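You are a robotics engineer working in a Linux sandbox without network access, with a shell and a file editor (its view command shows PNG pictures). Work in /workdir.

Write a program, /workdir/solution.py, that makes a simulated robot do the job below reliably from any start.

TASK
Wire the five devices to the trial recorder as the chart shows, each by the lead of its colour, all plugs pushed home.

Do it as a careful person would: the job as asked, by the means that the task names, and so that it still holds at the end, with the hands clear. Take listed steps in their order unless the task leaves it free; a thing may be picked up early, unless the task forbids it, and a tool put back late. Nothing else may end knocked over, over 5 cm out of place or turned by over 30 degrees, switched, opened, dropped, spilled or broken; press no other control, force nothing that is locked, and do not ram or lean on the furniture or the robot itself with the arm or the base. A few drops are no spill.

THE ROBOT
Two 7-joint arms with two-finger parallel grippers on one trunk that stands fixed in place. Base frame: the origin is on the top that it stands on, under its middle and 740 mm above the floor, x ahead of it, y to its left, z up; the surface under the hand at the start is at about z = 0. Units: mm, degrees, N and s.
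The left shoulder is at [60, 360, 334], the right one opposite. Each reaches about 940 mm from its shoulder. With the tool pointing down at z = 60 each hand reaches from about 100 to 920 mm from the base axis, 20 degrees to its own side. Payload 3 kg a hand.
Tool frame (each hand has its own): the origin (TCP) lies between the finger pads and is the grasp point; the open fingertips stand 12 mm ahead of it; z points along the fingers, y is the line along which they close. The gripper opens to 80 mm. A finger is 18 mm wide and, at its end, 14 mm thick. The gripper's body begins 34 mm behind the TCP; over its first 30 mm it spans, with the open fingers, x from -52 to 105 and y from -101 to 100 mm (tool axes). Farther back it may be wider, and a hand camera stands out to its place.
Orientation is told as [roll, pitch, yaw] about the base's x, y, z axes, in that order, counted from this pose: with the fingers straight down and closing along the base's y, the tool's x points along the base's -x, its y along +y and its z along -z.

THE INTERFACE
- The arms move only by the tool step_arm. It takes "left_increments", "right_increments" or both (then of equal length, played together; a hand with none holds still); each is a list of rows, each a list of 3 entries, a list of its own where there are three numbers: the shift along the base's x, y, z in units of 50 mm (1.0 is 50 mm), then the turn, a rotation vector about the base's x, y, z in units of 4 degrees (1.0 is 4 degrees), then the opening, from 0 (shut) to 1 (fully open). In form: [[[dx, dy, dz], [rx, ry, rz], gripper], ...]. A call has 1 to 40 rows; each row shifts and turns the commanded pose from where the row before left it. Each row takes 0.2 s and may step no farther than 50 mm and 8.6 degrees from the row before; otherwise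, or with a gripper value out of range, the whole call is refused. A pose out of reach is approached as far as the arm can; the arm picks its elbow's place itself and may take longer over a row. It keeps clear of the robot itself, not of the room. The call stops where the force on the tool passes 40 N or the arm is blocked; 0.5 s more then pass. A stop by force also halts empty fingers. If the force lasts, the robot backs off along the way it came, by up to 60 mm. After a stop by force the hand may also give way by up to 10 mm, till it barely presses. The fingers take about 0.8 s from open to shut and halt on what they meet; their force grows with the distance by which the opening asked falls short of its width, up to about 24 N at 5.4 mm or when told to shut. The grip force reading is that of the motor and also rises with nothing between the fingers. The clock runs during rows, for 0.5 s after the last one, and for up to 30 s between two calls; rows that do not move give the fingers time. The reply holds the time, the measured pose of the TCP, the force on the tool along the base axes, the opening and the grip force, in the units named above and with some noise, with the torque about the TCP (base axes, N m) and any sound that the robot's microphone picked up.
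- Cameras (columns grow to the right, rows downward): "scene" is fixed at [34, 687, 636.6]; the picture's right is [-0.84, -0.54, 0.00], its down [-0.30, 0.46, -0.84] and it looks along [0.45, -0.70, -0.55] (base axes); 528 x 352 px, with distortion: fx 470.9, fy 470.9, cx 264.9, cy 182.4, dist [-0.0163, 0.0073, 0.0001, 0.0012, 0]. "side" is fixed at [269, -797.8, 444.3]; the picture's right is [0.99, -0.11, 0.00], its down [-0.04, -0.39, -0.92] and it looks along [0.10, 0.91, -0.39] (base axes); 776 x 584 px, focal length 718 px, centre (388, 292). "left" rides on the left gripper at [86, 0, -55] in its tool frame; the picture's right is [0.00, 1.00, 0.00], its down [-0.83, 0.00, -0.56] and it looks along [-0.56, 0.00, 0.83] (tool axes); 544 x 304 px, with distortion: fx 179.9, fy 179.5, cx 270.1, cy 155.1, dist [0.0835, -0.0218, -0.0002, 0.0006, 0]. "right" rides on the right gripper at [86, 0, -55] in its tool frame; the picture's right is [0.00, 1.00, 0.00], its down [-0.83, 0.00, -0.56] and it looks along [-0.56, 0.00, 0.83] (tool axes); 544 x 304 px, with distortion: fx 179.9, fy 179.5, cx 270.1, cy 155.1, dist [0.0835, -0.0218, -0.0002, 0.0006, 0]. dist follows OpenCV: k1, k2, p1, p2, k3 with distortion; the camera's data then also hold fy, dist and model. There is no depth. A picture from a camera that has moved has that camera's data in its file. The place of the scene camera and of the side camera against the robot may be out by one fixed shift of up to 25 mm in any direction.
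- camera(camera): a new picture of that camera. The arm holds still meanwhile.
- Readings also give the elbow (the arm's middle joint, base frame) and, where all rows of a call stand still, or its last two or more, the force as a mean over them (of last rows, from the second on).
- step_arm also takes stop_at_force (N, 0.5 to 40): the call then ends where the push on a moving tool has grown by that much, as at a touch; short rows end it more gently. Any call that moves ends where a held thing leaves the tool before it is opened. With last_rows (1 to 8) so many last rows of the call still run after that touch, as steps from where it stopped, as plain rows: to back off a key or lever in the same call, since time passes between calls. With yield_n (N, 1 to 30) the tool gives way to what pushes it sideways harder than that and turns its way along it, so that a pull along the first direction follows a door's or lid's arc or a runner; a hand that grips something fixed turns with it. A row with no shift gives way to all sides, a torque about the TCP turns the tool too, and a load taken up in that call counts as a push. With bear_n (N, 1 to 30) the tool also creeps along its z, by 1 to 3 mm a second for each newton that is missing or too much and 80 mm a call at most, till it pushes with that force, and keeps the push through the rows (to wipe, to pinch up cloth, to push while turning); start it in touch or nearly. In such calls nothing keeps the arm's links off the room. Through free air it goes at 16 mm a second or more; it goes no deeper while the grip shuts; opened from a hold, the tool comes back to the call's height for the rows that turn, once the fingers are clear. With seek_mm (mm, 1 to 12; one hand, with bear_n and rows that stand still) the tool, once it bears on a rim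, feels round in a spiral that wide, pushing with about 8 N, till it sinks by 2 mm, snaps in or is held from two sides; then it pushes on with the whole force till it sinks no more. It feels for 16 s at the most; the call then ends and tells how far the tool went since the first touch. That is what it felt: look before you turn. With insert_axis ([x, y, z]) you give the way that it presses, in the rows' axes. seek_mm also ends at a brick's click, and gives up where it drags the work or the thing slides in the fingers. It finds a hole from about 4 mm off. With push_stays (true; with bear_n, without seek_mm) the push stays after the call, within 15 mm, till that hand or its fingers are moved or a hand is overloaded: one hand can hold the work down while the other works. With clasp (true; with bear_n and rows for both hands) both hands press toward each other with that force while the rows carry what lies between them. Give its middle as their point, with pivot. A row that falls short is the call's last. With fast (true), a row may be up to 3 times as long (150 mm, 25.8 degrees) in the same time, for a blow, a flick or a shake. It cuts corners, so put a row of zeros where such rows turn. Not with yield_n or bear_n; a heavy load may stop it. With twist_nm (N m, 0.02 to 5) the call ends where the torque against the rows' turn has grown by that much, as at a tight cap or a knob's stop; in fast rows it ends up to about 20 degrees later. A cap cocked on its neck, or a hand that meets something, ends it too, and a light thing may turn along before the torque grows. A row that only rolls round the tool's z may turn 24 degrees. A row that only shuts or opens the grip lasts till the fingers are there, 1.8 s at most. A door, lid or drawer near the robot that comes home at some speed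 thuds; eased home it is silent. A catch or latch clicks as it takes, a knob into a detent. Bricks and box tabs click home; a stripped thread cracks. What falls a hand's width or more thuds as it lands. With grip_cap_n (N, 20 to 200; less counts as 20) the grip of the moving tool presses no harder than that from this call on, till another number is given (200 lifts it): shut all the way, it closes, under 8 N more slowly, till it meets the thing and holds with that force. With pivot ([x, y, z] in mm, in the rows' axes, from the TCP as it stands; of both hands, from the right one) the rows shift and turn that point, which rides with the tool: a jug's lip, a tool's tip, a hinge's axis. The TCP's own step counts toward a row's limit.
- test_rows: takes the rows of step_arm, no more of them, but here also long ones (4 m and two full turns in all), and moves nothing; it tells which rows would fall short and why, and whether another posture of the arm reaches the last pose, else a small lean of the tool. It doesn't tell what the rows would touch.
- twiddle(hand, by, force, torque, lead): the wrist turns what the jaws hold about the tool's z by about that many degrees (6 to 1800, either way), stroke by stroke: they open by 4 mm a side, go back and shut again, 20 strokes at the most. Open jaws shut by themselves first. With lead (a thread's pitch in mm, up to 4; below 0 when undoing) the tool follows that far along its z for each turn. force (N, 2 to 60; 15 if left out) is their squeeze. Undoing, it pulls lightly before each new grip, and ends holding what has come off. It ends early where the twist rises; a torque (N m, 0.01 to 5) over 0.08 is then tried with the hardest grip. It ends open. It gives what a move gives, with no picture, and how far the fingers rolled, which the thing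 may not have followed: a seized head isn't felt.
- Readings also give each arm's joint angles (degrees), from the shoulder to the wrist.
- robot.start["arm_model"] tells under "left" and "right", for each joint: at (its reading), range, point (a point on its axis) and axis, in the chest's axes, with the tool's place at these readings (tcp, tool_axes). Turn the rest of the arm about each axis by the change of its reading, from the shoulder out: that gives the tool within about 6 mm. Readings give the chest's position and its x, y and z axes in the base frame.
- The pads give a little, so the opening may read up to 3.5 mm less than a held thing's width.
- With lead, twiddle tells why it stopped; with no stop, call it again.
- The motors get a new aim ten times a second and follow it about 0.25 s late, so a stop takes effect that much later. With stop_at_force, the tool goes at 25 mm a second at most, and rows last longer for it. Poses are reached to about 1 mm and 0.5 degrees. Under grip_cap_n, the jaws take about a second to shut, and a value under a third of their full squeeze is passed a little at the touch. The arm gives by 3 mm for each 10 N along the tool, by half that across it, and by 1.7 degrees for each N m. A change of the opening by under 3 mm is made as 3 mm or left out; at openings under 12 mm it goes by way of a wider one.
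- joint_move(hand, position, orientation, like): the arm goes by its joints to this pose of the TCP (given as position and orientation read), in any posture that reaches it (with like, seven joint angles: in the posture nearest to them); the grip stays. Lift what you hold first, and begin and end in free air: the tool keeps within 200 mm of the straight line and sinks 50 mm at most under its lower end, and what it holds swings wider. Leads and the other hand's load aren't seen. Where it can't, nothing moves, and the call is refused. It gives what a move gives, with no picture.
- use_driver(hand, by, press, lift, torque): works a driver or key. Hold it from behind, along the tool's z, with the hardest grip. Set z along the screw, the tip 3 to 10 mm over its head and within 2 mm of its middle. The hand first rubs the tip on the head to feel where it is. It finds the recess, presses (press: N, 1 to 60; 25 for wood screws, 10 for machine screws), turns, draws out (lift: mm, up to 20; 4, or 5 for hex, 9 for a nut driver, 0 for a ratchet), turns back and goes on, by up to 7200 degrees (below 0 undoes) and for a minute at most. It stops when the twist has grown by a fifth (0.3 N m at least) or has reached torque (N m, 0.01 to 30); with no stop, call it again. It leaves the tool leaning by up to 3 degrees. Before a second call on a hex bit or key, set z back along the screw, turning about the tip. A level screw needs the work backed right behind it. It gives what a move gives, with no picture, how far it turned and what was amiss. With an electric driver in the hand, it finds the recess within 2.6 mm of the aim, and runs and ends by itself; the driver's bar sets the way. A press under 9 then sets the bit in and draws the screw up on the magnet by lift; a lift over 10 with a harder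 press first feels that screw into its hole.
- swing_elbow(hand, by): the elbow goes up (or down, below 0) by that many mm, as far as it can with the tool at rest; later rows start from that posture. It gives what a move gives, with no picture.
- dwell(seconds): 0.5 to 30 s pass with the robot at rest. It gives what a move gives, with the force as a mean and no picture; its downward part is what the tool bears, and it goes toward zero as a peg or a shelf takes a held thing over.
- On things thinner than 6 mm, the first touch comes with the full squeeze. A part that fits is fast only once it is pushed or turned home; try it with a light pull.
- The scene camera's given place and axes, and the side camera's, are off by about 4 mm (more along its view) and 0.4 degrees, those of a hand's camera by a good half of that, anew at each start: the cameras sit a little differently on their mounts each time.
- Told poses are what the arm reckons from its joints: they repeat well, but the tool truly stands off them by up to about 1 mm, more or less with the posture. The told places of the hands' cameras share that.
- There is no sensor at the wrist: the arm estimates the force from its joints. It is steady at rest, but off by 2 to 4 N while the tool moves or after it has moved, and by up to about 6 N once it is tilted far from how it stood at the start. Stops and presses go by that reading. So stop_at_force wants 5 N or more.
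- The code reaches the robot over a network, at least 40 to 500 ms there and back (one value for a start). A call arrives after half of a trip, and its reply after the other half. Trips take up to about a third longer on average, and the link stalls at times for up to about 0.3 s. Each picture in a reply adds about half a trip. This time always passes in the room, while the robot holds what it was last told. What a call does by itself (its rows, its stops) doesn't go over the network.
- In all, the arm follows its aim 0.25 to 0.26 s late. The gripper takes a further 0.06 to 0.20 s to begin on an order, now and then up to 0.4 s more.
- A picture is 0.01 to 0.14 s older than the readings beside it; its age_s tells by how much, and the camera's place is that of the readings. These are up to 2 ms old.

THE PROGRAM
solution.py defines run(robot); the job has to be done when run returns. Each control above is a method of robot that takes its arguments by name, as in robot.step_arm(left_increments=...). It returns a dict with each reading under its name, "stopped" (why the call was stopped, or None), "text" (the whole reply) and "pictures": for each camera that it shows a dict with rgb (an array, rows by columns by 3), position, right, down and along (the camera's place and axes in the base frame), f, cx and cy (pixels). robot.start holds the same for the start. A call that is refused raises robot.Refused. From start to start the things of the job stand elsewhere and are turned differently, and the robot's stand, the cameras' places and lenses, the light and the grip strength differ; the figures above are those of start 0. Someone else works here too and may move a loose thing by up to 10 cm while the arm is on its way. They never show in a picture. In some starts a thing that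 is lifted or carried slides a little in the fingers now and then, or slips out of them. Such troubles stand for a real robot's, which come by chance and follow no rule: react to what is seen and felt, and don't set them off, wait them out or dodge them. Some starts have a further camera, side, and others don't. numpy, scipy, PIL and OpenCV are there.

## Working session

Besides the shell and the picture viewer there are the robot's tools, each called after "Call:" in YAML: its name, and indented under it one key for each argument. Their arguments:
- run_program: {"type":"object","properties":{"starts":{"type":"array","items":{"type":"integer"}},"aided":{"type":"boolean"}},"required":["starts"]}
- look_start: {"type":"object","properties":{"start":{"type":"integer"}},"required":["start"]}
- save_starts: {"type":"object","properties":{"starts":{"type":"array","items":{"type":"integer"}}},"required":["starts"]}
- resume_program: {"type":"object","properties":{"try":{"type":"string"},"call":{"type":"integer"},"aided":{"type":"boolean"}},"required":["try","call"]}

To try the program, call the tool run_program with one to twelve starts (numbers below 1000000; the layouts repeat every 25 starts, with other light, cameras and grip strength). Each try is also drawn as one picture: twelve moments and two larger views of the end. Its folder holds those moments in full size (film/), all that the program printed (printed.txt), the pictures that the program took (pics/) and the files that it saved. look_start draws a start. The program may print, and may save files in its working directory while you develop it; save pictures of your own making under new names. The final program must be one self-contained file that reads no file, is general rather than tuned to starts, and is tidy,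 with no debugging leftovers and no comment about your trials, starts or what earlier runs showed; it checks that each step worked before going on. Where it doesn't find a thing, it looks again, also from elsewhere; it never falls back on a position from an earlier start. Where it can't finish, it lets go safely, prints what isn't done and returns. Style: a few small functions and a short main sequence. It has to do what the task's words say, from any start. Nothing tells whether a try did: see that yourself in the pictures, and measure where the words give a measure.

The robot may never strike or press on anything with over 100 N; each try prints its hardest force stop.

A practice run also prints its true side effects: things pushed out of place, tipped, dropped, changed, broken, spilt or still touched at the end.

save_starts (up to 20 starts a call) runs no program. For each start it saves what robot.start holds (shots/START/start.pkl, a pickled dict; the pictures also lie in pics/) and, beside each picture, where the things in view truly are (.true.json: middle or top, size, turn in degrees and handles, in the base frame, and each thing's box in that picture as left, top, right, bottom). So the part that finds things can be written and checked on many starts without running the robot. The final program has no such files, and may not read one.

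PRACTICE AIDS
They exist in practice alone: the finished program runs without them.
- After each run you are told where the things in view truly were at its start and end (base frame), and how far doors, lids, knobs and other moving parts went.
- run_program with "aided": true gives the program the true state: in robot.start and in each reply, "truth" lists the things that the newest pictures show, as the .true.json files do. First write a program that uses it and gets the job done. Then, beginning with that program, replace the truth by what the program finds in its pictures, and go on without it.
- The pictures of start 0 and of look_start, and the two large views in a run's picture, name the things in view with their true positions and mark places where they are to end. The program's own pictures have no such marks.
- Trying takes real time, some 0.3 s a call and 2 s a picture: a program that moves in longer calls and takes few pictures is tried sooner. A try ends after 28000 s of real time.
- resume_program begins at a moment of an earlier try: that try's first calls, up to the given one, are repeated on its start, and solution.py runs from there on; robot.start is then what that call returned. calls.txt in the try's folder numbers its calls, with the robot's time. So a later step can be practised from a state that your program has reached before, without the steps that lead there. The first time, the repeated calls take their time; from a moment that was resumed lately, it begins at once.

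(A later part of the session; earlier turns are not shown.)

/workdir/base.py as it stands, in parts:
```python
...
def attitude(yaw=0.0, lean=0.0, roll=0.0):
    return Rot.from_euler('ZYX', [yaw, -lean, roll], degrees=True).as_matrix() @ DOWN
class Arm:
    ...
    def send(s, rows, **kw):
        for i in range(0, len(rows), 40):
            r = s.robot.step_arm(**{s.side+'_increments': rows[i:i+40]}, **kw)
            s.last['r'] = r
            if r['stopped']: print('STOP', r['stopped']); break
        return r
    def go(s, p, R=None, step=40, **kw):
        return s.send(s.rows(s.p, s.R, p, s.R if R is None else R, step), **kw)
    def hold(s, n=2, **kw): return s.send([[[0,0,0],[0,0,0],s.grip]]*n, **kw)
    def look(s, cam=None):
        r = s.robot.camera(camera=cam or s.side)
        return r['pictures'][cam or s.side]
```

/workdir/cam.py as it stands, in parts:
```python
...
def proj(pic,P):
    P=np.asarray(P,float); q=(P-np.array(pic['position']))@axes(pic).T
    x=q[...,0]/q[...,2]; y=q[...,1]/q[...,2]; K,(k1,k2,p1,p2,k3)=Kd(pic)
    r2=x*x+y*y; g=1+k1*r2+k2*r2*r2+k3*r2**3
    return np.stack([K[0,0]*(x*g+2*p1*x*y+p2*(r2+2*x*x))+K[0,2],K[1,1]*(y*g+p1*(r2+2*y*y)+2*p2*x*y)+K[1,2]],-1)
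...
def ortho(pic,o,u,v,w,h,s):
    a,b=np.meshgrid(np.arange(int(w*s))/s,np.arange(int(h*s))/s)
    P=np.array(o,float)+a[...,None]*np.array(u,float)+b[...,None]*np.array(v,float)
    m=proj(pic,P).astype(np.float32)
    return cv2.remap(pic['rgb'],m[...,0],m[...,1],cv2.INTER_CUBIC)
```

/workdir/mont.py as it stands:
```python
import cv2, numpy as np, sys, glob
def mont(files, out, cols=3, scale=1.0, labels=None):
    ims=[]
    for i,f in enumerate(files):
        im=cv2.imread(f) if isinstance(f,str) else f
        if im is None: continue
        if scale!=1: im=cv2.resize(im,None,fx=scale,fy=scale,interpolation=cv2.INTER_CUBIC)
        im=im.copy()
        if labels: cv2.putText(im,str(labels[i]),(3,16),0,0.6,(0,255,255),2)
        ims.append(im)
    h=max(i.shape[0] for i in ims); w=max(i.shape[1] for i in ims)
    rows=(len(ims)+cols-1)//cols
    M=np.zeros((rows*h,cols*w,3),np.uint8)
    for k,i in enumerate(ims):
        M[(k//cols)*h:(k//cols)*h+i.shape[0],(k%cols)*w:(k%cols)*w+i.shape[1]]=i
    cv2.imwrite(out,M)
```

View /workdir/v/a.png

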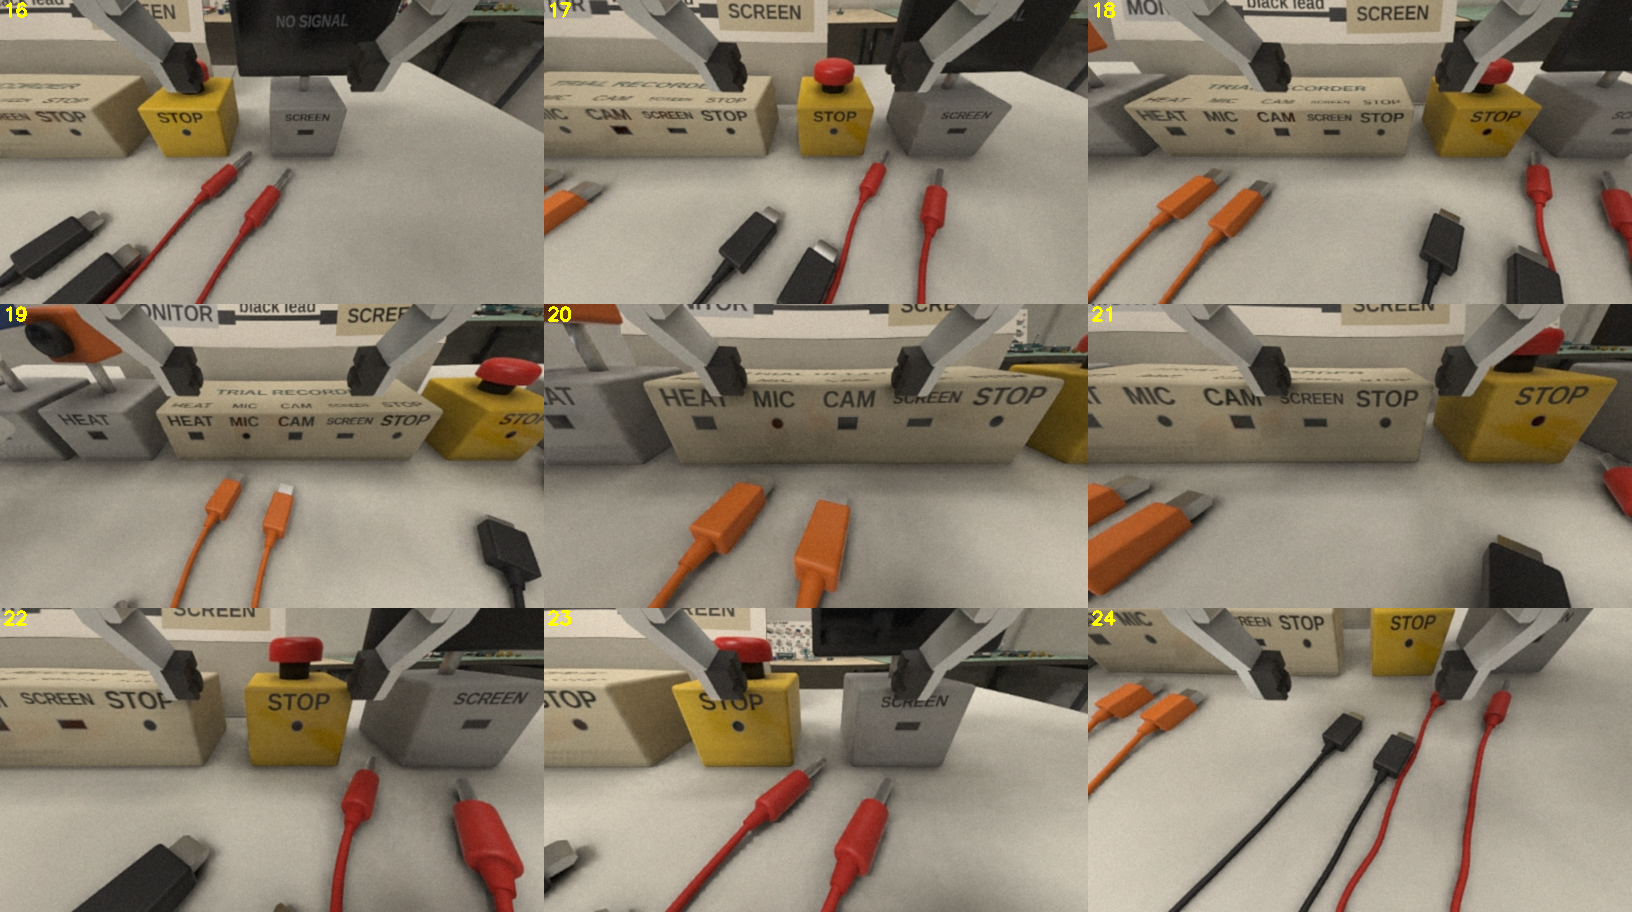

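```bash
cd /workdir; cat > kin.py <<'E'
import numpy as np, pickle
from scipy.spatial.transform import Rotation as Rot
def rotm(a,t):
    K=np.array([[0,-a[2],a[1]],[a[2],0,-a[0]],[-a[1],a[0],0]]); return np.eye(3)+np.sin(t)*K+(1-np.cos(t))*K@K
class Kin:
    def __init__(s,m,chest):
        s.at=np.array(m['at']); s.lim=np.array(m['range']); s.pt=np.array(m['point'])+chest; s.ax=np.array(m['axis']); s.ax/=np.linalg.norm(s.ax,axis=1,keepdims=True)
        s.tcp=np.array(m['tcp'])+chest; s.R=np.array(m['tool_axes']).T
    def fk(s,q):
        R=np.eye(3); t=np.zeros(3); pts=[]; axs=[]
        for i in range(7):
            pts.append(R@s.pt[i]+t); axs.append(R@s.ax[i])
            M=rotm(s.ax[i],np.radians(q[i]-s.at[i])); t=t+R@(s.pt[i]-M@s.pt[i]); R=R@M
        return R@s.tcp+t,R@s.R,np.array(pts),np.array(axs)
    def ik(s,p,R,q0,it=100,margin=2):
        q=np.array(q0,float)
        for k in range(it):
            t,M,pts,axs=s.fk(q)
            e=np.r_[(p-t)/300,Rot.from_matrix(R@M.T).as_rotvec()]
            if np.linalg.norm(e)<1e-3: return q,True
            J=np.r_[np.cross(axs,t-pts).T/300,axs.T]
            w=np.ones(7)
            for _ in range(3):
                Jw=J*w; dq=w*np.degrees(Jw.T@np.linalg.solve(Jw@Jw.T+1e-4*np.eye(6),e))
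                bad=((q<=s.lim[:,0]+margin+1e-6)&(dq<0))|((q>=s.lim[:,1]-margin-1e-6)&(dq>0))
                if not bad.any(): break
                w[bad]=0
            q=np.clip(q+dq*min(1,15/max(1e-9,abs(dq).max())),s.lim[:,0]+margin,s.lim[:,1]-margin)
        return q,False
E
python3 -c "
from mont import *
from cam import *
import pickle
log=pickle.load(open('runs/004_start4/log.pkl','rb'))
P=[l[4] for l in log]
d=pickle.load(open('shots/4/start.pkl','rb'))['pictures']
def grid(im,o,s,sx,sy,st=20):
    im=im[:,:,::-1].copy()
    for k in range(0,im.shape[1],int(st*s)): cv2.line(im,(k,0),(k,im.shape[0]),(0,255,255),1); cv2.putText(im,str(int(o[0]+sx*k/s)),(k+1,10),0,0.35,(0,0,255),1)
    for k in range(0,im.shape[0],int(st*s)): cv2.line(im,(0,k),(im.shape[1],k),(0,255,255),1); cv2.putText(im,str(int(o[1]+sy*k/s)),(1,k+10),0,0.35,(0,0,255),1)
    return im
ims=[]
for pic,y in ((d['side'],220),(d['side'],135),(d['side'],305),(d['side'],-240),(d['side'],-385),(d['scene'],220),(d['scene'],135),(d['scene'],305)):
    ims.append(grid(ortho(pic,[460,y,220],[1,0,0],[0,0,-1],160,230,2.5),(460,220),2.5,1,-1))
mont(ims,'v/a.png',4)
"
```

```text
(no output)
```

View /workdir/v/a.png

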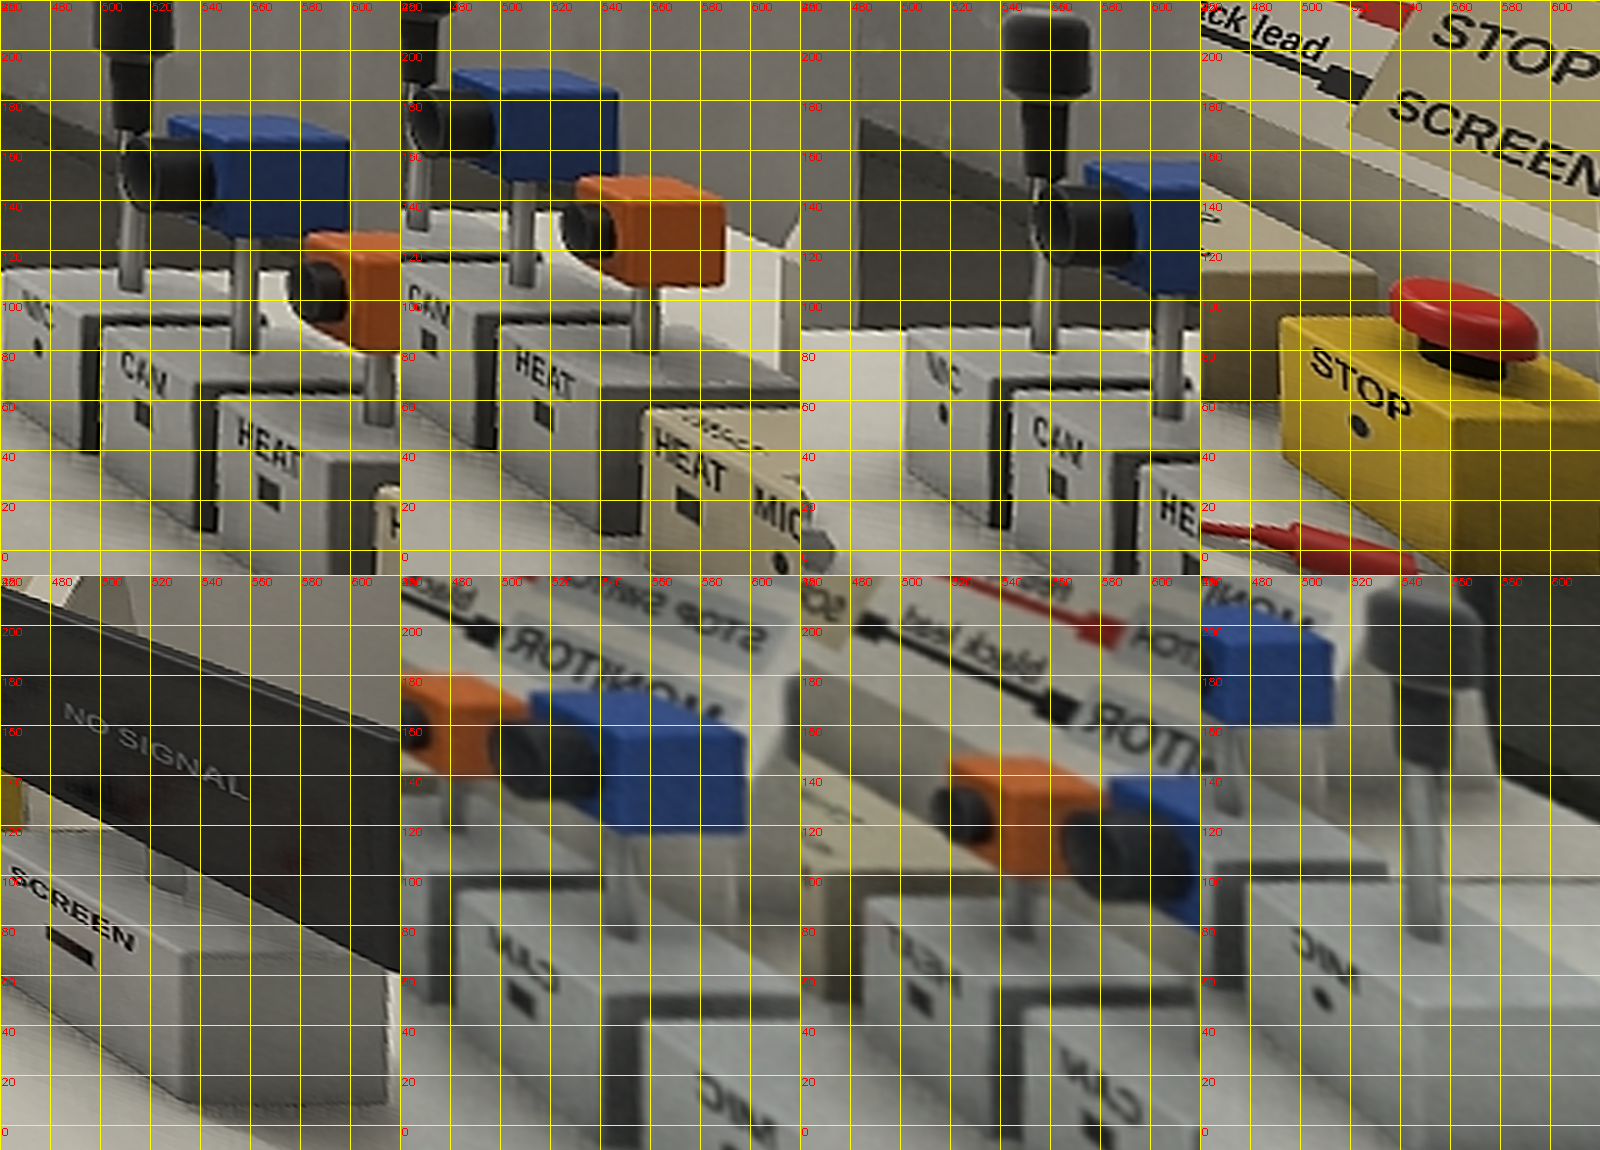

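```bash
cd /workdir; python3 - <<'E'
s=open('base.py').read()
s=s.replace("if r['stopped']: print('STOP', r['stopped']); break","if r['stopped']: break")
open('base.py','w').write(s)
E
cat base.py - > solution.py <<'E'
def run(robot):
    last={'r':robot.start}
    L,Rr=Arm(robot,'left',last),Arm(robot,'right',last)
    def probe(a,y,lean,z=42):
        a.grip=0.22
        a.go([440,y,z+30],attitude(0,lean)); a.go([440,y,z],attitude(0,lean)); 
        r=a.go([505,y,z],stop_at_force=6,step=5)
        print(a.side,y,lean,z,'->',a.p,r[a.side+'_ft_force'],r[a.side+'_wrist_torque'],np.round(r[a.side+'_joint angles']).tolist(),(r['stopped'] or '')[:30])
        a.go([440,y,z+30])
    L.go([420,220,150],attitude(0,0))
    for lean in (0,8,16):
        for y in (220,260,305,135,46):
            probe(L,y,lean)
    L.go([420,380,250],attitude(0,0))
    Rr.go([420,-240,150],attitude(0,0))
    for lean in (0,10):
        for y in (-146,-240,-325):
            probe(Rr,y,lean)
    print(robot.test_rows(right_increments=[[[0,10,0],[0,0,0],1]])['text'])
    print(robot.test_rows(right_increments=[[[0,15,0],[0,0,0],1]]))
E
```

```text
(no output)
```

Call:
run_program:
  starts: [4]

```text
start 4: the program ran to its end; ended at 149 s after 89 calls; force stops 1, the hardest at 40 N; side effects: none; picture: runs/005_start4/film.png
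truly, at the start (base frame, mm): green lead middle [227.0, 18.0, 3.0]; green plug middle [341.0, 87.0, 8.0], turned -70.0 degrees; green plug middle [358.0, 42.0, 8.0], turned -70.0 degrees; blue lead middle [294.0, 295.0, 3.0]; blue plug middle [419.0, 287.0, 7.0], turned -104.0 degrees; blue plug middle [407.0, 241.0, 7.0], turned -104.0 degrees; orange lead middle [331.0, 5.0, 5.0]; orange plug middle [459.0, 12.0, 7.0], turned -107.0 degrees; orange plug middle [444.0, -33.0, 7.0], turned -107.0 degrees; red lead middle [353.0, -241.0, 3.0]; red plug middle [481.0, -285.0, 8.0], turned -123.0 degrees; red plug middle [455.0, -325.0, 8.0], turned -123.0 degrees; black lead middle [305.0, -140.0, 3.0]; black plug middle [421.0, -183.0, 6.0], turned -122.0 degrees; black plug middle [396.0, -223.0, 6.0], turned -122.0 degrees; wiring chart middle [730.0, -31.0, 173.0], turned -90.0 degrees
truly, at the end (base frame, mm): green lead middle [227.0, 18.0, 3.0]; green plug middle [341.0, 87.0, 8.0], turned -70.0 degrees; green plug middle [358.0, 42.0, 8.0], turned -70.0 degrees; blue lead middle [294.0, 295.0, 3.0]; blue plug middle [419.0, 287.0, 7.0], turned -104.0 degrees; blue plug middle [407.0, 241.0, 7.0], turned -104.0 degrees; orange lead middle [331.0, 5.0, 5.0]; orange plug middle [459.0, 12.0, 7.0], turned -107.0 degrees; orange plug middle [444.0, -33.0, 7.0], turned -107.0 degrees; red lead middle [353.0, -241.0, 3.0]; red plug middle [481.0, -285.0, 8.0], turned -123.0 degrees; red plug middle [455.0, -325.0, 8.0], turned -123.0 degrees; black lead middle [305.0, -140.0, 3.0]; black plug middle [421.0, -183.0, 6.0], turned -122.0 degrees; black plug middle [396.0, -223.0, 6.0], turned -122.0 degrees; wiring chart middle [730.0, -31.0, 173.0], turned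 -90.0 degrees
09, -0.34, -0.1] [5.0, 20.0, -1.0, 150.0, -18.0, 2.0, 22.0] stopped in row 13 (left hand):
left 135 8 42 -> [477.4 134.6  41.5] [-2.8, -0.4, -2.2] [-0.01, -0.36, -0.02] [31.0, 23.0, -4.0, 144.0, -19.0, 6.0, 46.0] stopped in row 9 (left hand): 
left 46 8 42 -> [499.2  46.   40.9] [-3.4, -1.2, -2.5] [0.23, -0.25, 0.03] [36.0, 29.0, -1.0, 132.0, -17.0, 13.0, 51.0] stopped in row 13 (left hand):
left 220 16 42 -> [475.3 220.1  41.7] [-5.1, -0.9, -2.3] [0.08, -0.55, -0.16] [45.0, 25.0, -32.0, 152.0, -42.0, -12.0, 60.0] stopped in row 9 (left hand): 
left 260 16 42 -> [498.1 259.8  41.6] [-4.7, -1.7, -2.3] [0.26, -0.41, -0.07] [32.0, 25.0, -26.0, 149.0, -47.0, -11.0, 57.0] stopped in row 14 (left hand):
left 305 16 42 -> [497.8 304.3  42.8] [-3.8, -1.2, -1.9] [-0.04, -0.46, -0.01] [25.0, 25.0, -27.0, 150.0, -52.0, -13.0, 55.0] stopped in row 14 (left hand):
left 135 16 42 -> [484.3 135.   42.1] [-5.0, -1.3, -2.0] [0.14, -0.5, 0.0] [48.0, 26.0, -23.0, 145.0, -29.0, -4.0, 58.0] stopped in row 11 (left hand):
left 46 16 42 -> [498.   45.8  42.2] [-3.9, -1.7, -1.8] [0.2, -0.39, 0.07] [52.0, 30.0, -17.0, 135.0, -21.0, 4.0, 59.0] stopped in row 13 (left hand):
right -146 0 42 -> [ 499.4 -146.4   42.2] [-1.5, -0.4, 0.2] [-0.04, 0.02, -0.02] [15.0, 24.0, 9.0, 138.0, -13.0, 18.0, 35.0] stopped in row 13 (right hand)
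right -240 0 42 -> [ 499.2 -239.8   42. ] [-1.9, -1.0, -0.7] [0.01, 0.06, -0.08] [6.0, 21.0, 8.0, 144.0, -10.0, 16.0, 23.0] stopped in row 13 (right hand)
right -325 0 42 -> [ 491.4 -324.8   41.3] [-1.3, -1.1, 0.0] [0.09, 0.06, -0.11] [-3.0, 19.0, 6.0, 148.0, -8.0, 12.0, 10.0] stopped in row 13 (right hand)
right -146 10 42 -> [ 498.5 -146.1   41.8] [-2.6, -1.5, 1.0] [0.03, 0.18, -0.05] [26.0, 24.0, -4.0, 142.0, -28.0, 5.0, 51.0] stopped in row 13 (right hand)
right -240 10 42 -> [ 498.3 -239.3   41.7] [-1.7, -0.3, -0.1] [0.01, 0.17, 0.08] [15.0, 22.0, -5.0, 148.0, -31.0, 1.0, 42.0] stopped in row 13 (right hand)
right -325 10 42 -> [ 498.1 -325.7   42.6] [-0.9, -0.2, -0.7] [-0.04, -0.02, -0.01] [-1.0, 21.0, -1.0, 151.0, -33.0, -1.0, 31.0] stopped in row 14 (right hand)
every row is in reach
{'stopped': None, 'text': 'right hand would fall short: row 1 (row 1: the arm would meet the other arm; short by 190.0 mm and 0.0 degrees; no clear posture reaches the last pose from here)', 'right hand would fall short': 'row 1 (row 1: the arm would meet the other arm; short by 190.0 mm and 0.0 degrees; no clear posture reaches the last pose from here)', 'pictures': {}}
```

```bash
cd /workdir; head -12 runs/005_start4/printed.txt
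```

```text
left 220 0 42 -> [456.1 220.3  41.8] [-3.6, 0.1, -3.2] [0.01, -0.42, 0.04] [16.0, 18.0, 3.0, 151.0, -5.0, 11.0, 23.0] stopped in row 5 (left hand): 
left 260 0 42 -> [486.1 260.2  41.9] [-2.8, -0.2, -2.7] [-0.05, -0.45, 0.02] [10.0, 20.0, 2.0, 148.0, -4.0, 13.0, 16.0] stopped in row 11 (left hand):
left 305 0 42 -> [490.  305.4  42.8] [-0.5, -0.1, -1.6] [0.1, -0.13, 0.04] [5.0, 19.0, 2.0, 148.0, -2.0, 12.0, 9.0] stopped in row 13 (left hand):
left 135 0 42 -> [469.9 135.   41.8] [-3.7, -0.4, -3.7] [0.13, -0.49, -0.05] [23.0, 22.0, 5.0, 142.0, -7.0, 16.0, 34.0] stopped in row 8 (left hand): 
left 46 0 42 -> [499.9  46.   42.1] [-4.5, -1.2, -2.2] [0.03, -0.35, 0.12] [29.0, 29.0, 6.0, 128.0, -8.0, 23.0, 41.0] stopped in row 13 (left hand):
left 220 8 42 -> [466.4 219.3  41.7] [-3.5, 2.1, -2.7] [-0.21, -0.37, -0.15] [24.0, 20.0, -8.0, 152.0, -20.0, 0.0, 37.0] stopped in row 7 (left hand): 
left 260 8 42 -> [499.3 259.9  41.9] [-2.0, 0.9, -1.0] [-0.14, -0.18, -0.1] [14.0, 21.0, -4.0, 149.0, -19.0, 2.0, 29.0] stopped in row 13 (left hand):
left 305 8 42 -> [499.3 306.5  42.3] [-3.7, 0.8, -2.8] [-0.09, -0.34, -0.1] [5.0, 20.0, -1.0, 150.0, -18.0, 2.0, 22.0] stopped in row 13 (left hand):
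left 135 8 42 -> [477.4 134.6  41.5] [-2.8, -0.4, -2.2] [-0.01, -0.36, -0.02] [31.0, 23.0, -4.0, 144.0, -19.0, 6.0, 46.0] stopped in row 9 (left hand): 
left 46 8 42 -> [499.2  46.   40.9] [-3.4, -1.2, -2.5] [0.23, -0.25, 0.03] [36.0, 29.0, -1.0, 132.0, -17.0, 13.0, 51.0] stopped in row 13 (left hand):
left 220 16 42 -> [475.3 220.1  41.7] [-5.1, -0.9, -2.3] [0.08, -0.55, -0.16] [45.0, 25.0, -32.0, 152.0, -42.0, -12.0, 60.0] stopped in row 9 (left hand): 
left 260 16 42 -> [498.1 259.8  41.6] [-4.7, -1.7, -2.3] [0.26, -0.41, -0.07] [32.0, 25.0, -26.0, 149.0, -47.0, -11.0, 57.0] stopped in row 14 (left hand):
```

```bash
cd /workdir; cat >> mont.py <<'E'
def grid(im,o,s,sx,sy,st=20):
    im=im[:,:,::-1].copy(); g=im.copy()
    for k in range(0,im.shape[1],int(st*s)): cv2.line(g,(k,0),(k,im.shape[0]),(0,255,255),1); cv2.putText(im,str(int(round(o[0]+sx*k/s))),(k+1,10),0,0.35,(0,0,255),1)
    for k in range(0,im.shape[0],int(st*s)): cv2.line(g,(0,k),(im.shape[1],k),(0,255,255),1); cv2.putText(im,str(int(round(o[1]+sy*k/s))),(1,k+10),0,0.35,(0,0,255),1)
    return cv2.addWeighted(im,0.65,g,0.35,0)
E
cat base.py - > solution.py <<'E'
def run(robot):
    last={'r':robot.start}
    L,Rr=Arm(robot,'left',last),Arm(robot,'right',last)
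    log=[]
    def snap(a,tag,cam=None):
        a.hold(2); pic=a.look(cam); log.append((tag,a.side,a.p,a.R,pic))
    def views(a,c,yaw,tag):
        c=np.array(c,float); u=np.array([np.cos(np.radians(yaw)),np.sin(np.radians(yaw)),0])
        a.go(c+u*30+[0,0,110],attitude(yaw,-10))
        a.go(c+u*40+[0,0,45],attitude(yaw,-20)); snap(a,tag)
        a.go(c+u*10+[0,0,25],attitude(yaw,0)); snap(a,tag)
        s=1 if a.side=='left' else -1
        a.go(c+[0,0,110],attitude(yaw,0))
        a.go(c+[0,0,110],attitude(yaw-s*90,0))
        a.go(c+[0,0,25]+u*10+np.cross([0,0,1],u)*(-s*20),attitude(yaw-s*90,10)); snap(a,tag)
        a.go(c+[0,0,110],attitude(yaw-s*90,0))
        a.go(c+[0,0,110],attitude(yaw-s*170,0))
        a.go(c+[0,0,25]+u*10,attitude(yaw-s*170,10)); snap(a,tag)
        a.go(c+[0,0,130],attitude(yaw-s*170,0))
        a.go(c+[0,0,130],attitude(0,0))
    views(L,[331,273,7],35,'blue')
    views(L,[378,112,7],37,'orange')
    L.go([400,380,250],attitude(0,0))
    views(Rr,[327,-103,6],-14,'black')
    pickle.dump(log,open('log.pkl','wb'))
E
```

```text
(no output)
```

Call:
run_program:
  starts: [1]

```text
start 1: the program ran to its end; ended at 87 s after 58 calls; force stops 0; side effects: none; picture: runs/006_start1/film.png
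truly, at the start (base frame, mm): green lead middle [312.0, 156.0, 3.0]; green plug middle [427.0, 226.0, 8.0], turned -69.0 degrees; green plug middle [444.0, 181.0, 8.0], turned -69.0 degrees; blue lead middle [216.0, 221.0, 3.0]; blue plug middle [303.0, 312.0, 7.0], turned -55.0 degrees; blue plug middle [331.0, 273.0, 7.0], turned -55.0 degrees; orange lead middle [293.0, 21.0, 3.0]; orange plug middle [378.0, 112.0, 7.0], turned -53.0 degrees; orange plug middle [407.0, 74.0, 7.0], turned -56.0 degrees; red lead middle [333.0, -102.0, 3.0]; red plug middle [465.0, -124.0, 8.0], turned -107.0 degrees; red plug middle [449.0, -168.0, 8.0], turned -109.0 degrees; black lead middle [219.0, -46.0, 5.0]; black plug middle [345.0, -56.0, 6.0], turned -106.0 degrees; black plug middle [327.0, -103.0, 6.0], turned -104.0 degrees; wiring chart middle [733.0, -17.0, 173.0], turned -89.0 degrees
truly, at the end (base frame, mm): green lead middle [312.0, 156.0, 3.0]; green plug middle [427.0, 226.0, 8.0], turned -69.0 degrees; green plug middle [444.0, 181.0, 8.0], turned -69.0 degrees; blue lead middle [216.0, 221.0, 3.0]; blue plug middle [303.0, 312.0, 7.0], turned -55.0 degrees; blue plug middle [331.0, 273.0, 7.0], turned -55.0 degrees; orange lead middle [293.0, 21.0, 3.0]; orange plug middle [378.0, 112.0, 7.0], turned -53.0 degrees; orange plug middle [407.0, 74.0, 7.0], turned -56.0 degrees; red lead middle [333.0, -102.0, 3.0]; red plug middle [465.0, -124.0, 8.0], turned -107.0 degrees; red plug middle [449.0, -168.0, 8.0], turned -109.0 degrees; black lead middle [219.0, -46.0, 5.0]; black plug middle [345.0, -56.0, 6.0], turned -106.0 degrees; black plug middle [327.0, -103.0, 6.0], turned -104.0 degrees; wiring chart middle [733.0, -17.0, 173.0], turned -89.0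 degrees
```

```bash
cd /workdir; python3 -c "
from mont import *
from cam import *
import pickle
log=pickle.load(open('runs/006_start1/log.pkl','rb'))
ims=[l[4]['rgb'][::-1,::-1,::-1] for l in log]
mont(ims,'v/a.png',3,1,list(range(12)))
ims=[]
for k,(c,yaw,h) in enumerate((([331,273,7],35,14),([378,112,7],37,14),([327,-103,6],-14,12))):
    u=np.array([np.cos(np.radians(yaw)),np.sin(np.radians(yaw)),0]); v=np.cross([0,0,1],u); z=np.array([0,0,1.])
    c=np.array(c,float)
    ims.append(grid(ortho(log[4*k][4],c-40*u+20*v+z*h/2,u,-v,80,40,8),(-40,20),8,1,-1,10))
    ims.append(grid(ortho(log[4*k+2][4],c-40*u+20*z,u,-z,80,40,8),(-40,20),8,1,-1,10))
mont(ims,'v/b.png',2)
for l in log: print(np.round(l[3].T@(l[4]['position']-l[2]),2))
"
```

```text
[ 86.86   0.42 -55.02]
[ 86.6    0.83 -55.05]
[ 86.09  -1.29 -55.23]
[ 84.77  -0.67 -55.22]
[ 86.89   0.67 -54.82]
[ 86.61   0.44 -55.  ]
[ 86.19  -1.19 -55.52]
[ 84.9   -0.74 -54.92]
[ 85.37  -1.18 -55.23]
[ 85.06  -0.87 -54.91]
[ 86.72  -0.45 -54.99]
[ 86.3    1.23 -55.22]
```

View /workdir/v/a.png

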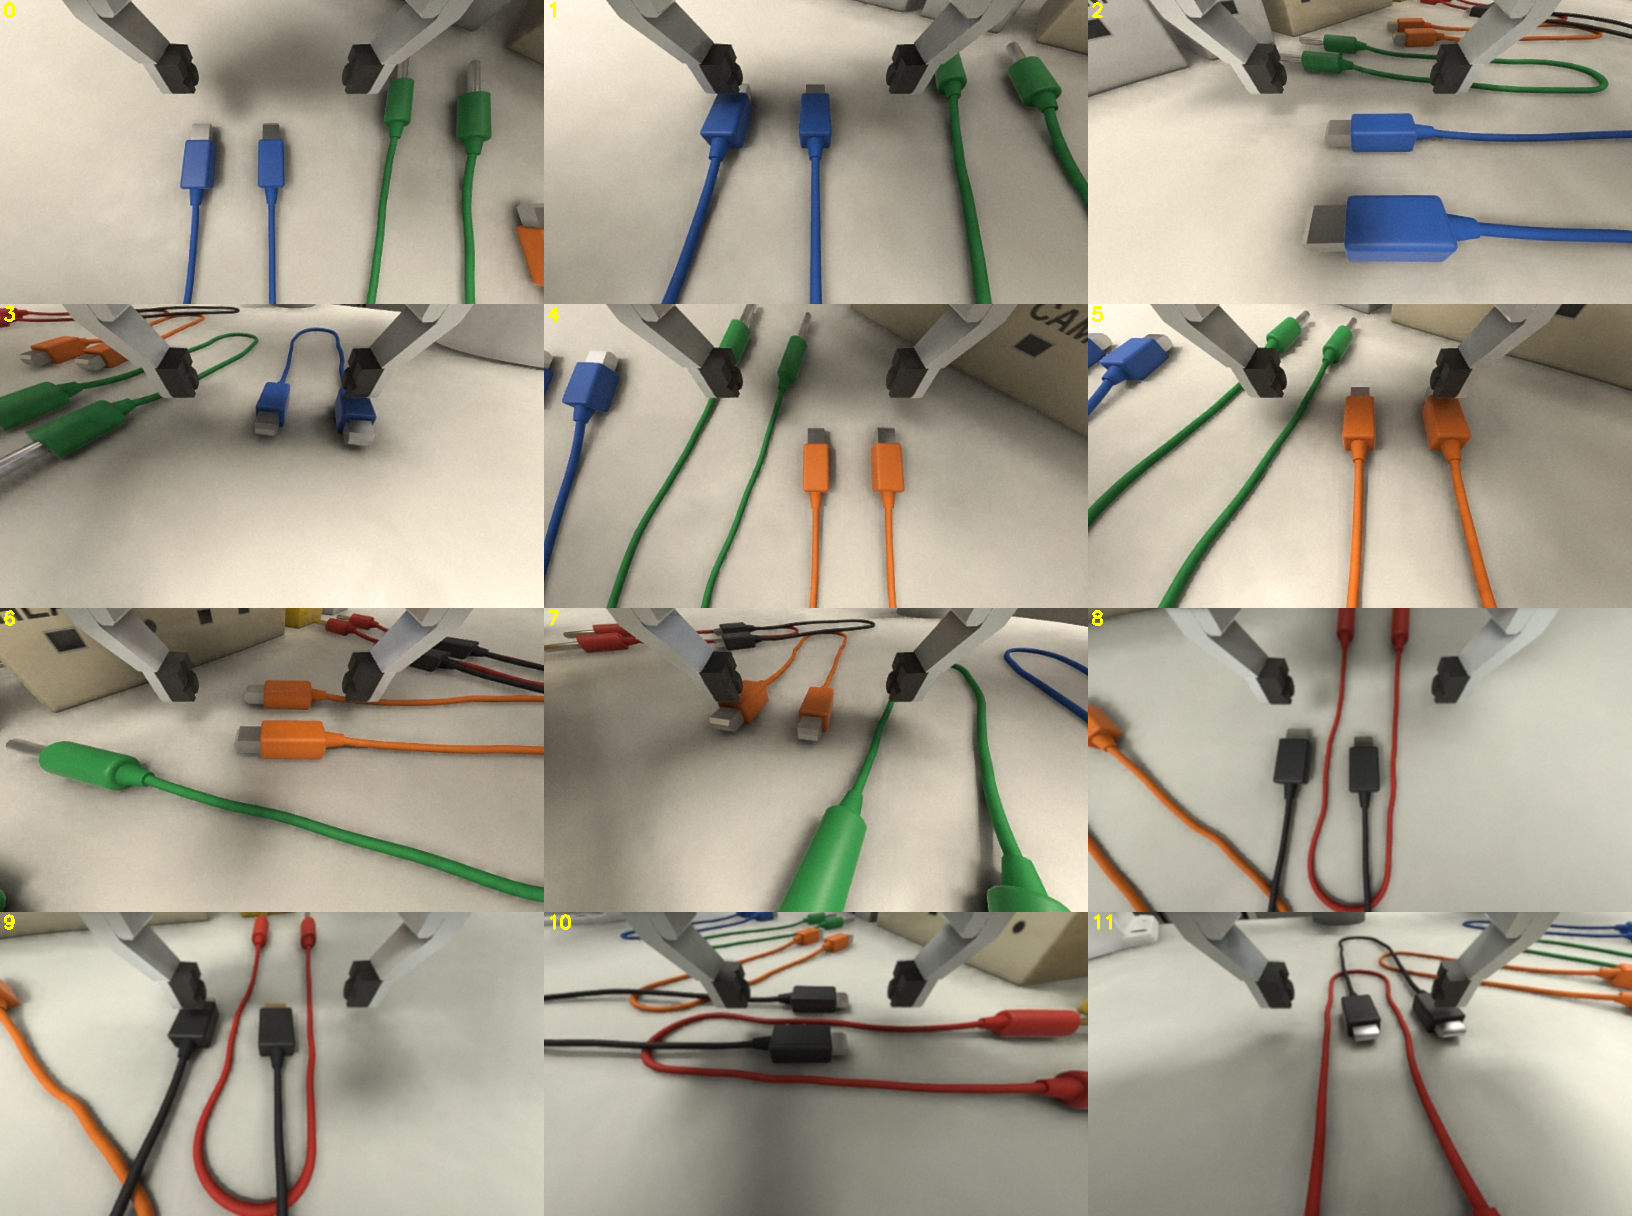

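View /workdir/v/b.png

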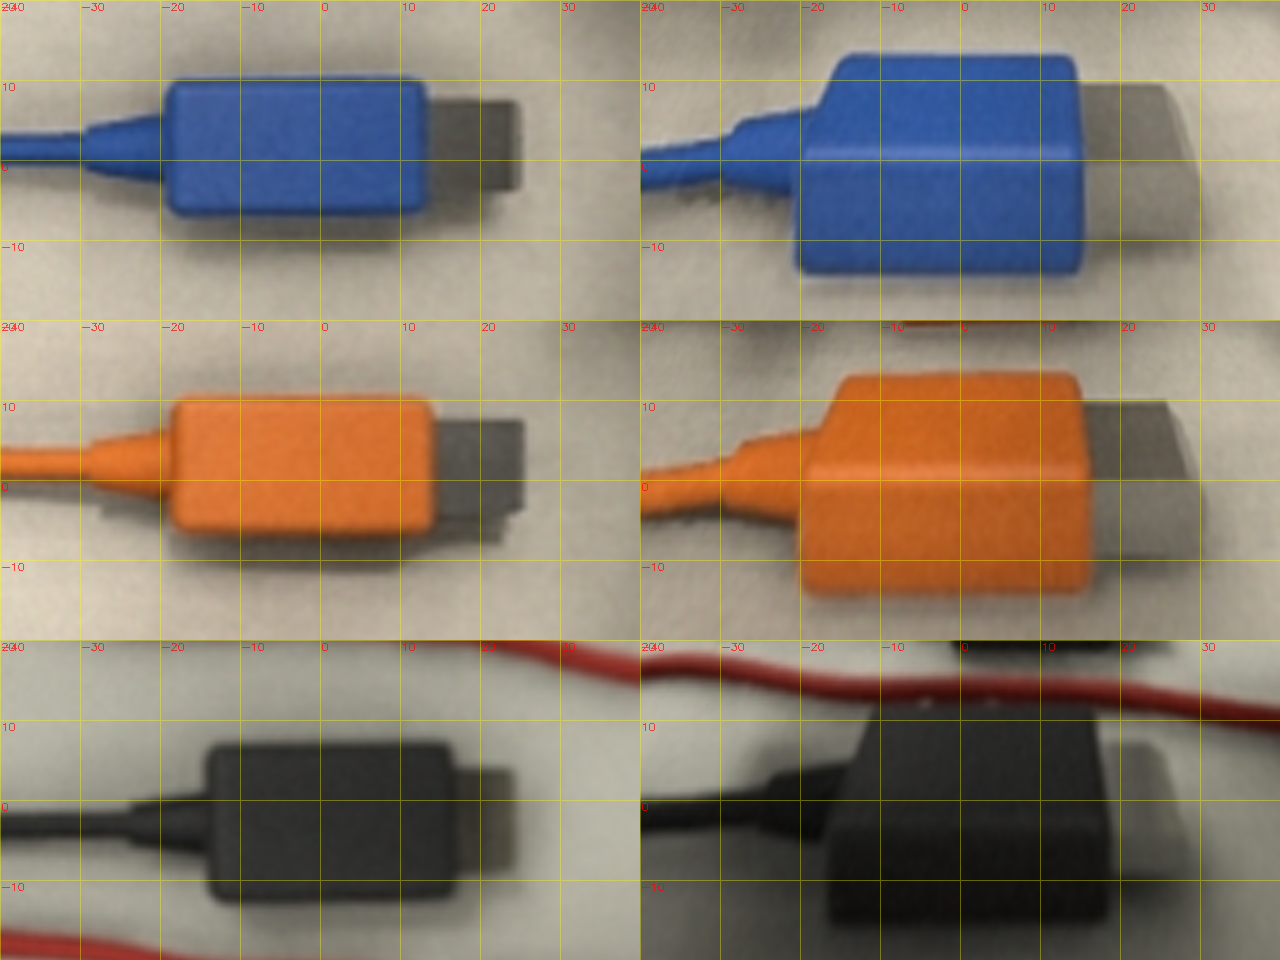

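```bash
cd /workdir; cat base.py - > solution.py <<'E'
def run(robot):
    last={'r':robot.start}
    L,Rr=Arm(robot,'left',last),Arm(robot,'right',last)
    log=[]
    def snap(a,tag,cam=None):
        a.hold(2); pic=a.look(cam); log.append((tag,a.side,a.p,a.R,pic))
    def say(a,tag):
        r=last['r']; s=a.side
        extra={k:v for k,v in r.items() if not k.startswith(('left_','right_','chest','left j','right j')) and k not in('text','t','pictures','stopped')}
        print(tag,a.p,r[s+'_orientation'],'F',r[s+'_ft_force'],'T',r[s+'_wrist_torque'],'w',r[s+'_grip_width'],r[s+'_gripper_force'],r['stopped'] or '',extra or '')
    def pick(a,c,yaw,lean,s):
        u=np.array([np.cos(np.radians(yaw)),np.sin(np.radians(yaw)),0]); R=attitude(yaw,lean)
        z=12*np.cos(np.radians(lean))+9*np.sin(np.radians(lean))+1.5
        p=np.array([c[0],c[1],z])+u*(s-(z-7)*np.tan(np.radians(lean)))
        a.grip=0.4; a.go(p+[0,0,50],R); a.go(p,R,step=15); a.go(p,R); say(a,'down'); snap(a,'down')
        a.grip=0; a.hold(1); a.hold(2); say(a,'grip'); snap(a,'grip')
        return p
    p=pick(L,[459,12,7],-17,15,-6)
    L.go(p+[-10,0,28]); say(L,'lift')
    dz=p[2]-7; dx=20.5+dz*np.tan(np.radians(15))
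    home=np.array([507-dx,46.4,34.3+dz])
    L.go(home-[20,0,0],attitude(0,15)); L.go(home-[20,0,0],attitude(0,15)); snap(L,'pre'); snap(L,'pre','side'); say(L,'pre')
    for k in range(11):
        L.send([[[2/50,0,0],[0,0,0],0]]+[[[0,0,0],[0,0,0],0]]*2); say(L,'push')
    snap(L,'in'); snap(L,'in','side')
    L.grip=0.35; L.hold(1); L.hold(2); say(L,'open'); L.go(L.p+[-10,0,40]); snap(L,'after'); snap(L,'after','side')
    pickle.dump(log,open('log.pkl','wb'))
E
cat > show.py <<'E'
import sys,pickle,glob
from mont import *
d=sorted(glob.glob('runs/*'))[-1] if len(sys.argv)<2 or sys.argv[1]=='-' else glob.glob('runs/'+sys.argv[1]+'*')[0]
log=pickle.load(open(d+'/log.pkl','rb'))
ims=[];lab=[]
sel=eval(sys.argv[2]) if len(sys.argv)>2 else range(len(log))
for k in sel:
    l=log[k]; im=l[4]['rgb'][:,:,::-1]
    if im.shape[0]==304: im=cv2.resize(im[::-1,::-1][20:200,172:372],None,fx=2,fy=2,interpolation=cv2.INTER_CUBIC)
    else:
        from cam import proj
        u,v=proj(l[4],l[2]+[10,0,-10]).astype(int); u=np.clip(u,100,im.shape[1]-100); v=np.clip(v,90,im.shape[0]-90)
        im=cv2.resize(im[v-90:v+90,u-100:u+100],None,fx=2,fy=2,interpolation=cv2.INTER_CUBIC)
    ims.append(im); lab.append(f'{k} {l[0]}')
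mont(ims,'v/a.png',4,1,lab)
E
```

```text
(no output)
```

Call:
run_program:
  starts: [4]

```text
start 4: the program ran to its end; ended at 42 s after 38 calls; force stops 0; side effects: none; picture: runs/007_start4/film.png
truly, at the start (base frame, mm): green lead middle [227.0, 18.0, 3.0]; green plug middle [341.0, 87.0, 8.0], turned -70.0 degrees; green plug middle [358.0, 42.0, 8.0], turned -70.0 degrees; blue lead middle [294.0, 295.0, 3.0]; blue plug middle [419.0, 287.0, 7.0], turned -104.0 degrees; blue plug middle [407.0, 241.0, 7.0], turned -104.0 degrees; orange lead middle [331.0, 5.0, 5.0]; orange plug middle [459.0, 12.0, 7.0], turned -107.0 degrees; orange plug middle [444.0, -33.0, 7.0], turned -107.0 degrees; red lead middle [353.0, -241.0, 3.0]; red plug middle [481.0, -285.0, 8.0], turned -123.0 degrees; red plug middle [455.0, -325.0, 8.0], turned -123.0 degrees; black lead middle [305.0, -140.0, 3.0]; black plug middle [421.0, -183.0, 6.0], turned -122.0 degrees; black plug middle [396.0, -223.0, 6.0], turned -122.0 degrees; wiring chart middle [730.0, -31.0, 173.0], turned -90.0 degrees
truly, at the end (base frame, mm): green lead middle [227.0, 18.0, 3.0]; green plug middle [341.0, 87.0, 8.0], turned -70.0 degrees; green plug middle [358.0, 42.0, 8.0], turned -70.0 degrees; blue lead middle [294.0, 295.0, 3.0]; blue plug middle [419.0, 287.0, 7.0], turned -104.0 degrees; blue plug middle [407.0, 241.0, 7.0], turned -104.0 degrees; orange lead middle [349.0, 24.0, 12.0]; orange plug middle [490.0, 46.0, 34.0], turned -91.0 degrees; orange plug middle [444.0, -33.0, 7.0], turned -107.0 degrees; red lead middle [353.0, -241.0, 3.0]; red plug middle [481.0, -285.0, 8.0], turned -123.0 degrees; red plug middle [455.0, -325.0, 8.0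], turned -123.0 degrees; black lead middle [305.0, -140.0, 3.0]; black plug middle [421.0, -183.0, 6.0], turned -122.0 degrees; black plug middle [396.0, -223.0, 6.0], turned -122.0 degrees; wiring chart middle [730.0, -31.0, 173.0], turned -90.0 degrees
down [450.8  14.5  15.7] [0.0, -15.4, -17.0] F [-0.8, -1.1, -2.1] T [0.06, -0.03, 0.02] w 32.0 0.0  
grip [450.5  14.4  15.8] [0.0, -14.8, -16.9] F [-1.8, -1.4, -2.2] T [0.01, -0.18, 0.0] w 16.3 26.1  
lift [442.1  15.2  42.6] [0.1, -14.9, -17.0] F [-2.9, -2.3, -3.0] T [0.17, -0.37, 0.01] w 16.3 26.2  
pre [463.8  45.7  42.6] [-0.2, -15.0, 0.0] F [-2.3, -1.5, -1.3] T [0.06, -0.29, -0.04] w 16.3 26.2  
push [466.   46.7  43.8] [-0.2, -15.0, 0.0] F [-4.2, -1.3, -4.4] T [0.02, -0.52, -0.08] w 16.3 25.8  
push [467.6  46.4  43.7] [-0.2, -15.0, 0.0] F [-3.8, -2.5, -2.7] T [0.1, -0.44, -0.03] w 16.3 26.2  
push [470.   46.3  43.3] [-0.2, -15.0, 0.0] F [-4.6, -2.4, -3.4] T [0.09, -0.5, -0.03] w 16.3 26.1  
push [471.8  46.5  43.4] [-0.2, -15.0, 0.0] F [-4.9, -0.8, -3.2] T [-0.07, -0.56, -0.1] w 16.3 26.2  
push [474.   46.5  43.3] [-0.2, -15.0, 0.0] F [-3.5, -1.3, -4.1] T [-0.03, -0.42, -0.07] w 16.3 25.8  
push [475.7  46.6  43.3] [-0.2, -15.0, 0.0] F [-2.5, -2.2, -2.8] T [0.12, -0.28, -0.04] w 16.3 25.9  
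push [477.3  46.   43.6] [-0.1, -15.0, 0.0] F [-5.1, -2.4, -2.5] T [0.22, -0.31, -0.06] w 16.3 25.7  
push [478.4  46.3  43.7] [-0.1, -14.9, 0.0] F [-8.4, -2.0, -2.6] T [0.18, -0.44, -0.09] w 16.3 26.0  
push [481.1  46.2  43.7] [-0.1, -14.9, -0.1] F [-8.1, -2.3, -1.0] T [0.21, -0.48, -0.03] w 16.3 26.1  
push [481.9  46.3  43.5] [-0.1, -14.9, -0.1] F [-10.0, -2.1, -1.0] T [0.32, -0.35, 0.06] w 16.3 26.5  
push [482.7  46.1  43.3] [0.3, -15.1, -0.3] F [-13.3, -1.4, -1.8] T [0.16, -0.3, -0.04] w 16.3 26.2  
open [482.7  46.1  43.3] [0.3, -15.1, -0.3] F [-3.8, -2.1, -2.7] T [0.16, -0.35, -0.05] w 28.5 0.0
```

```bash
cd /workdir; python3 show.py; head -5 runs/007*/printed.txt
```

```text
down [450.8  14.5  15.7] [0.0, -15.4, -17.0] F [-0.8, -1.1, -2.1] T [0.06, -0.03, 0.02] w 32.0 0.0  
grip [450.5  14.4  15.8] [0.0, -14.8, -16.9] F [-1.8, -1.4, -2.2] T [0.01, -0.18, 0.0] w 16.3 26.1  
lift [442.1  15.2  42.6] [0.1, -14.9, -17.0] F [-2.9, -2.3, -3.0] T [0.17, -0.37, 0.01] w 16.3 26.2  
pre [463.8  45.7  42.6] [-0.2, -15.0, 0.0] F [-2.3, -1.5, -1.3] T [0.06, -0.29, -0.04] w 16.3 26.2  
push [466.   46.7  43.8] [-0.2, -15.0, 0.0] F [-4.2, -1.3, -4.4] T [0.02, -0.52, -0.08] w 16.3 25.8  
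```

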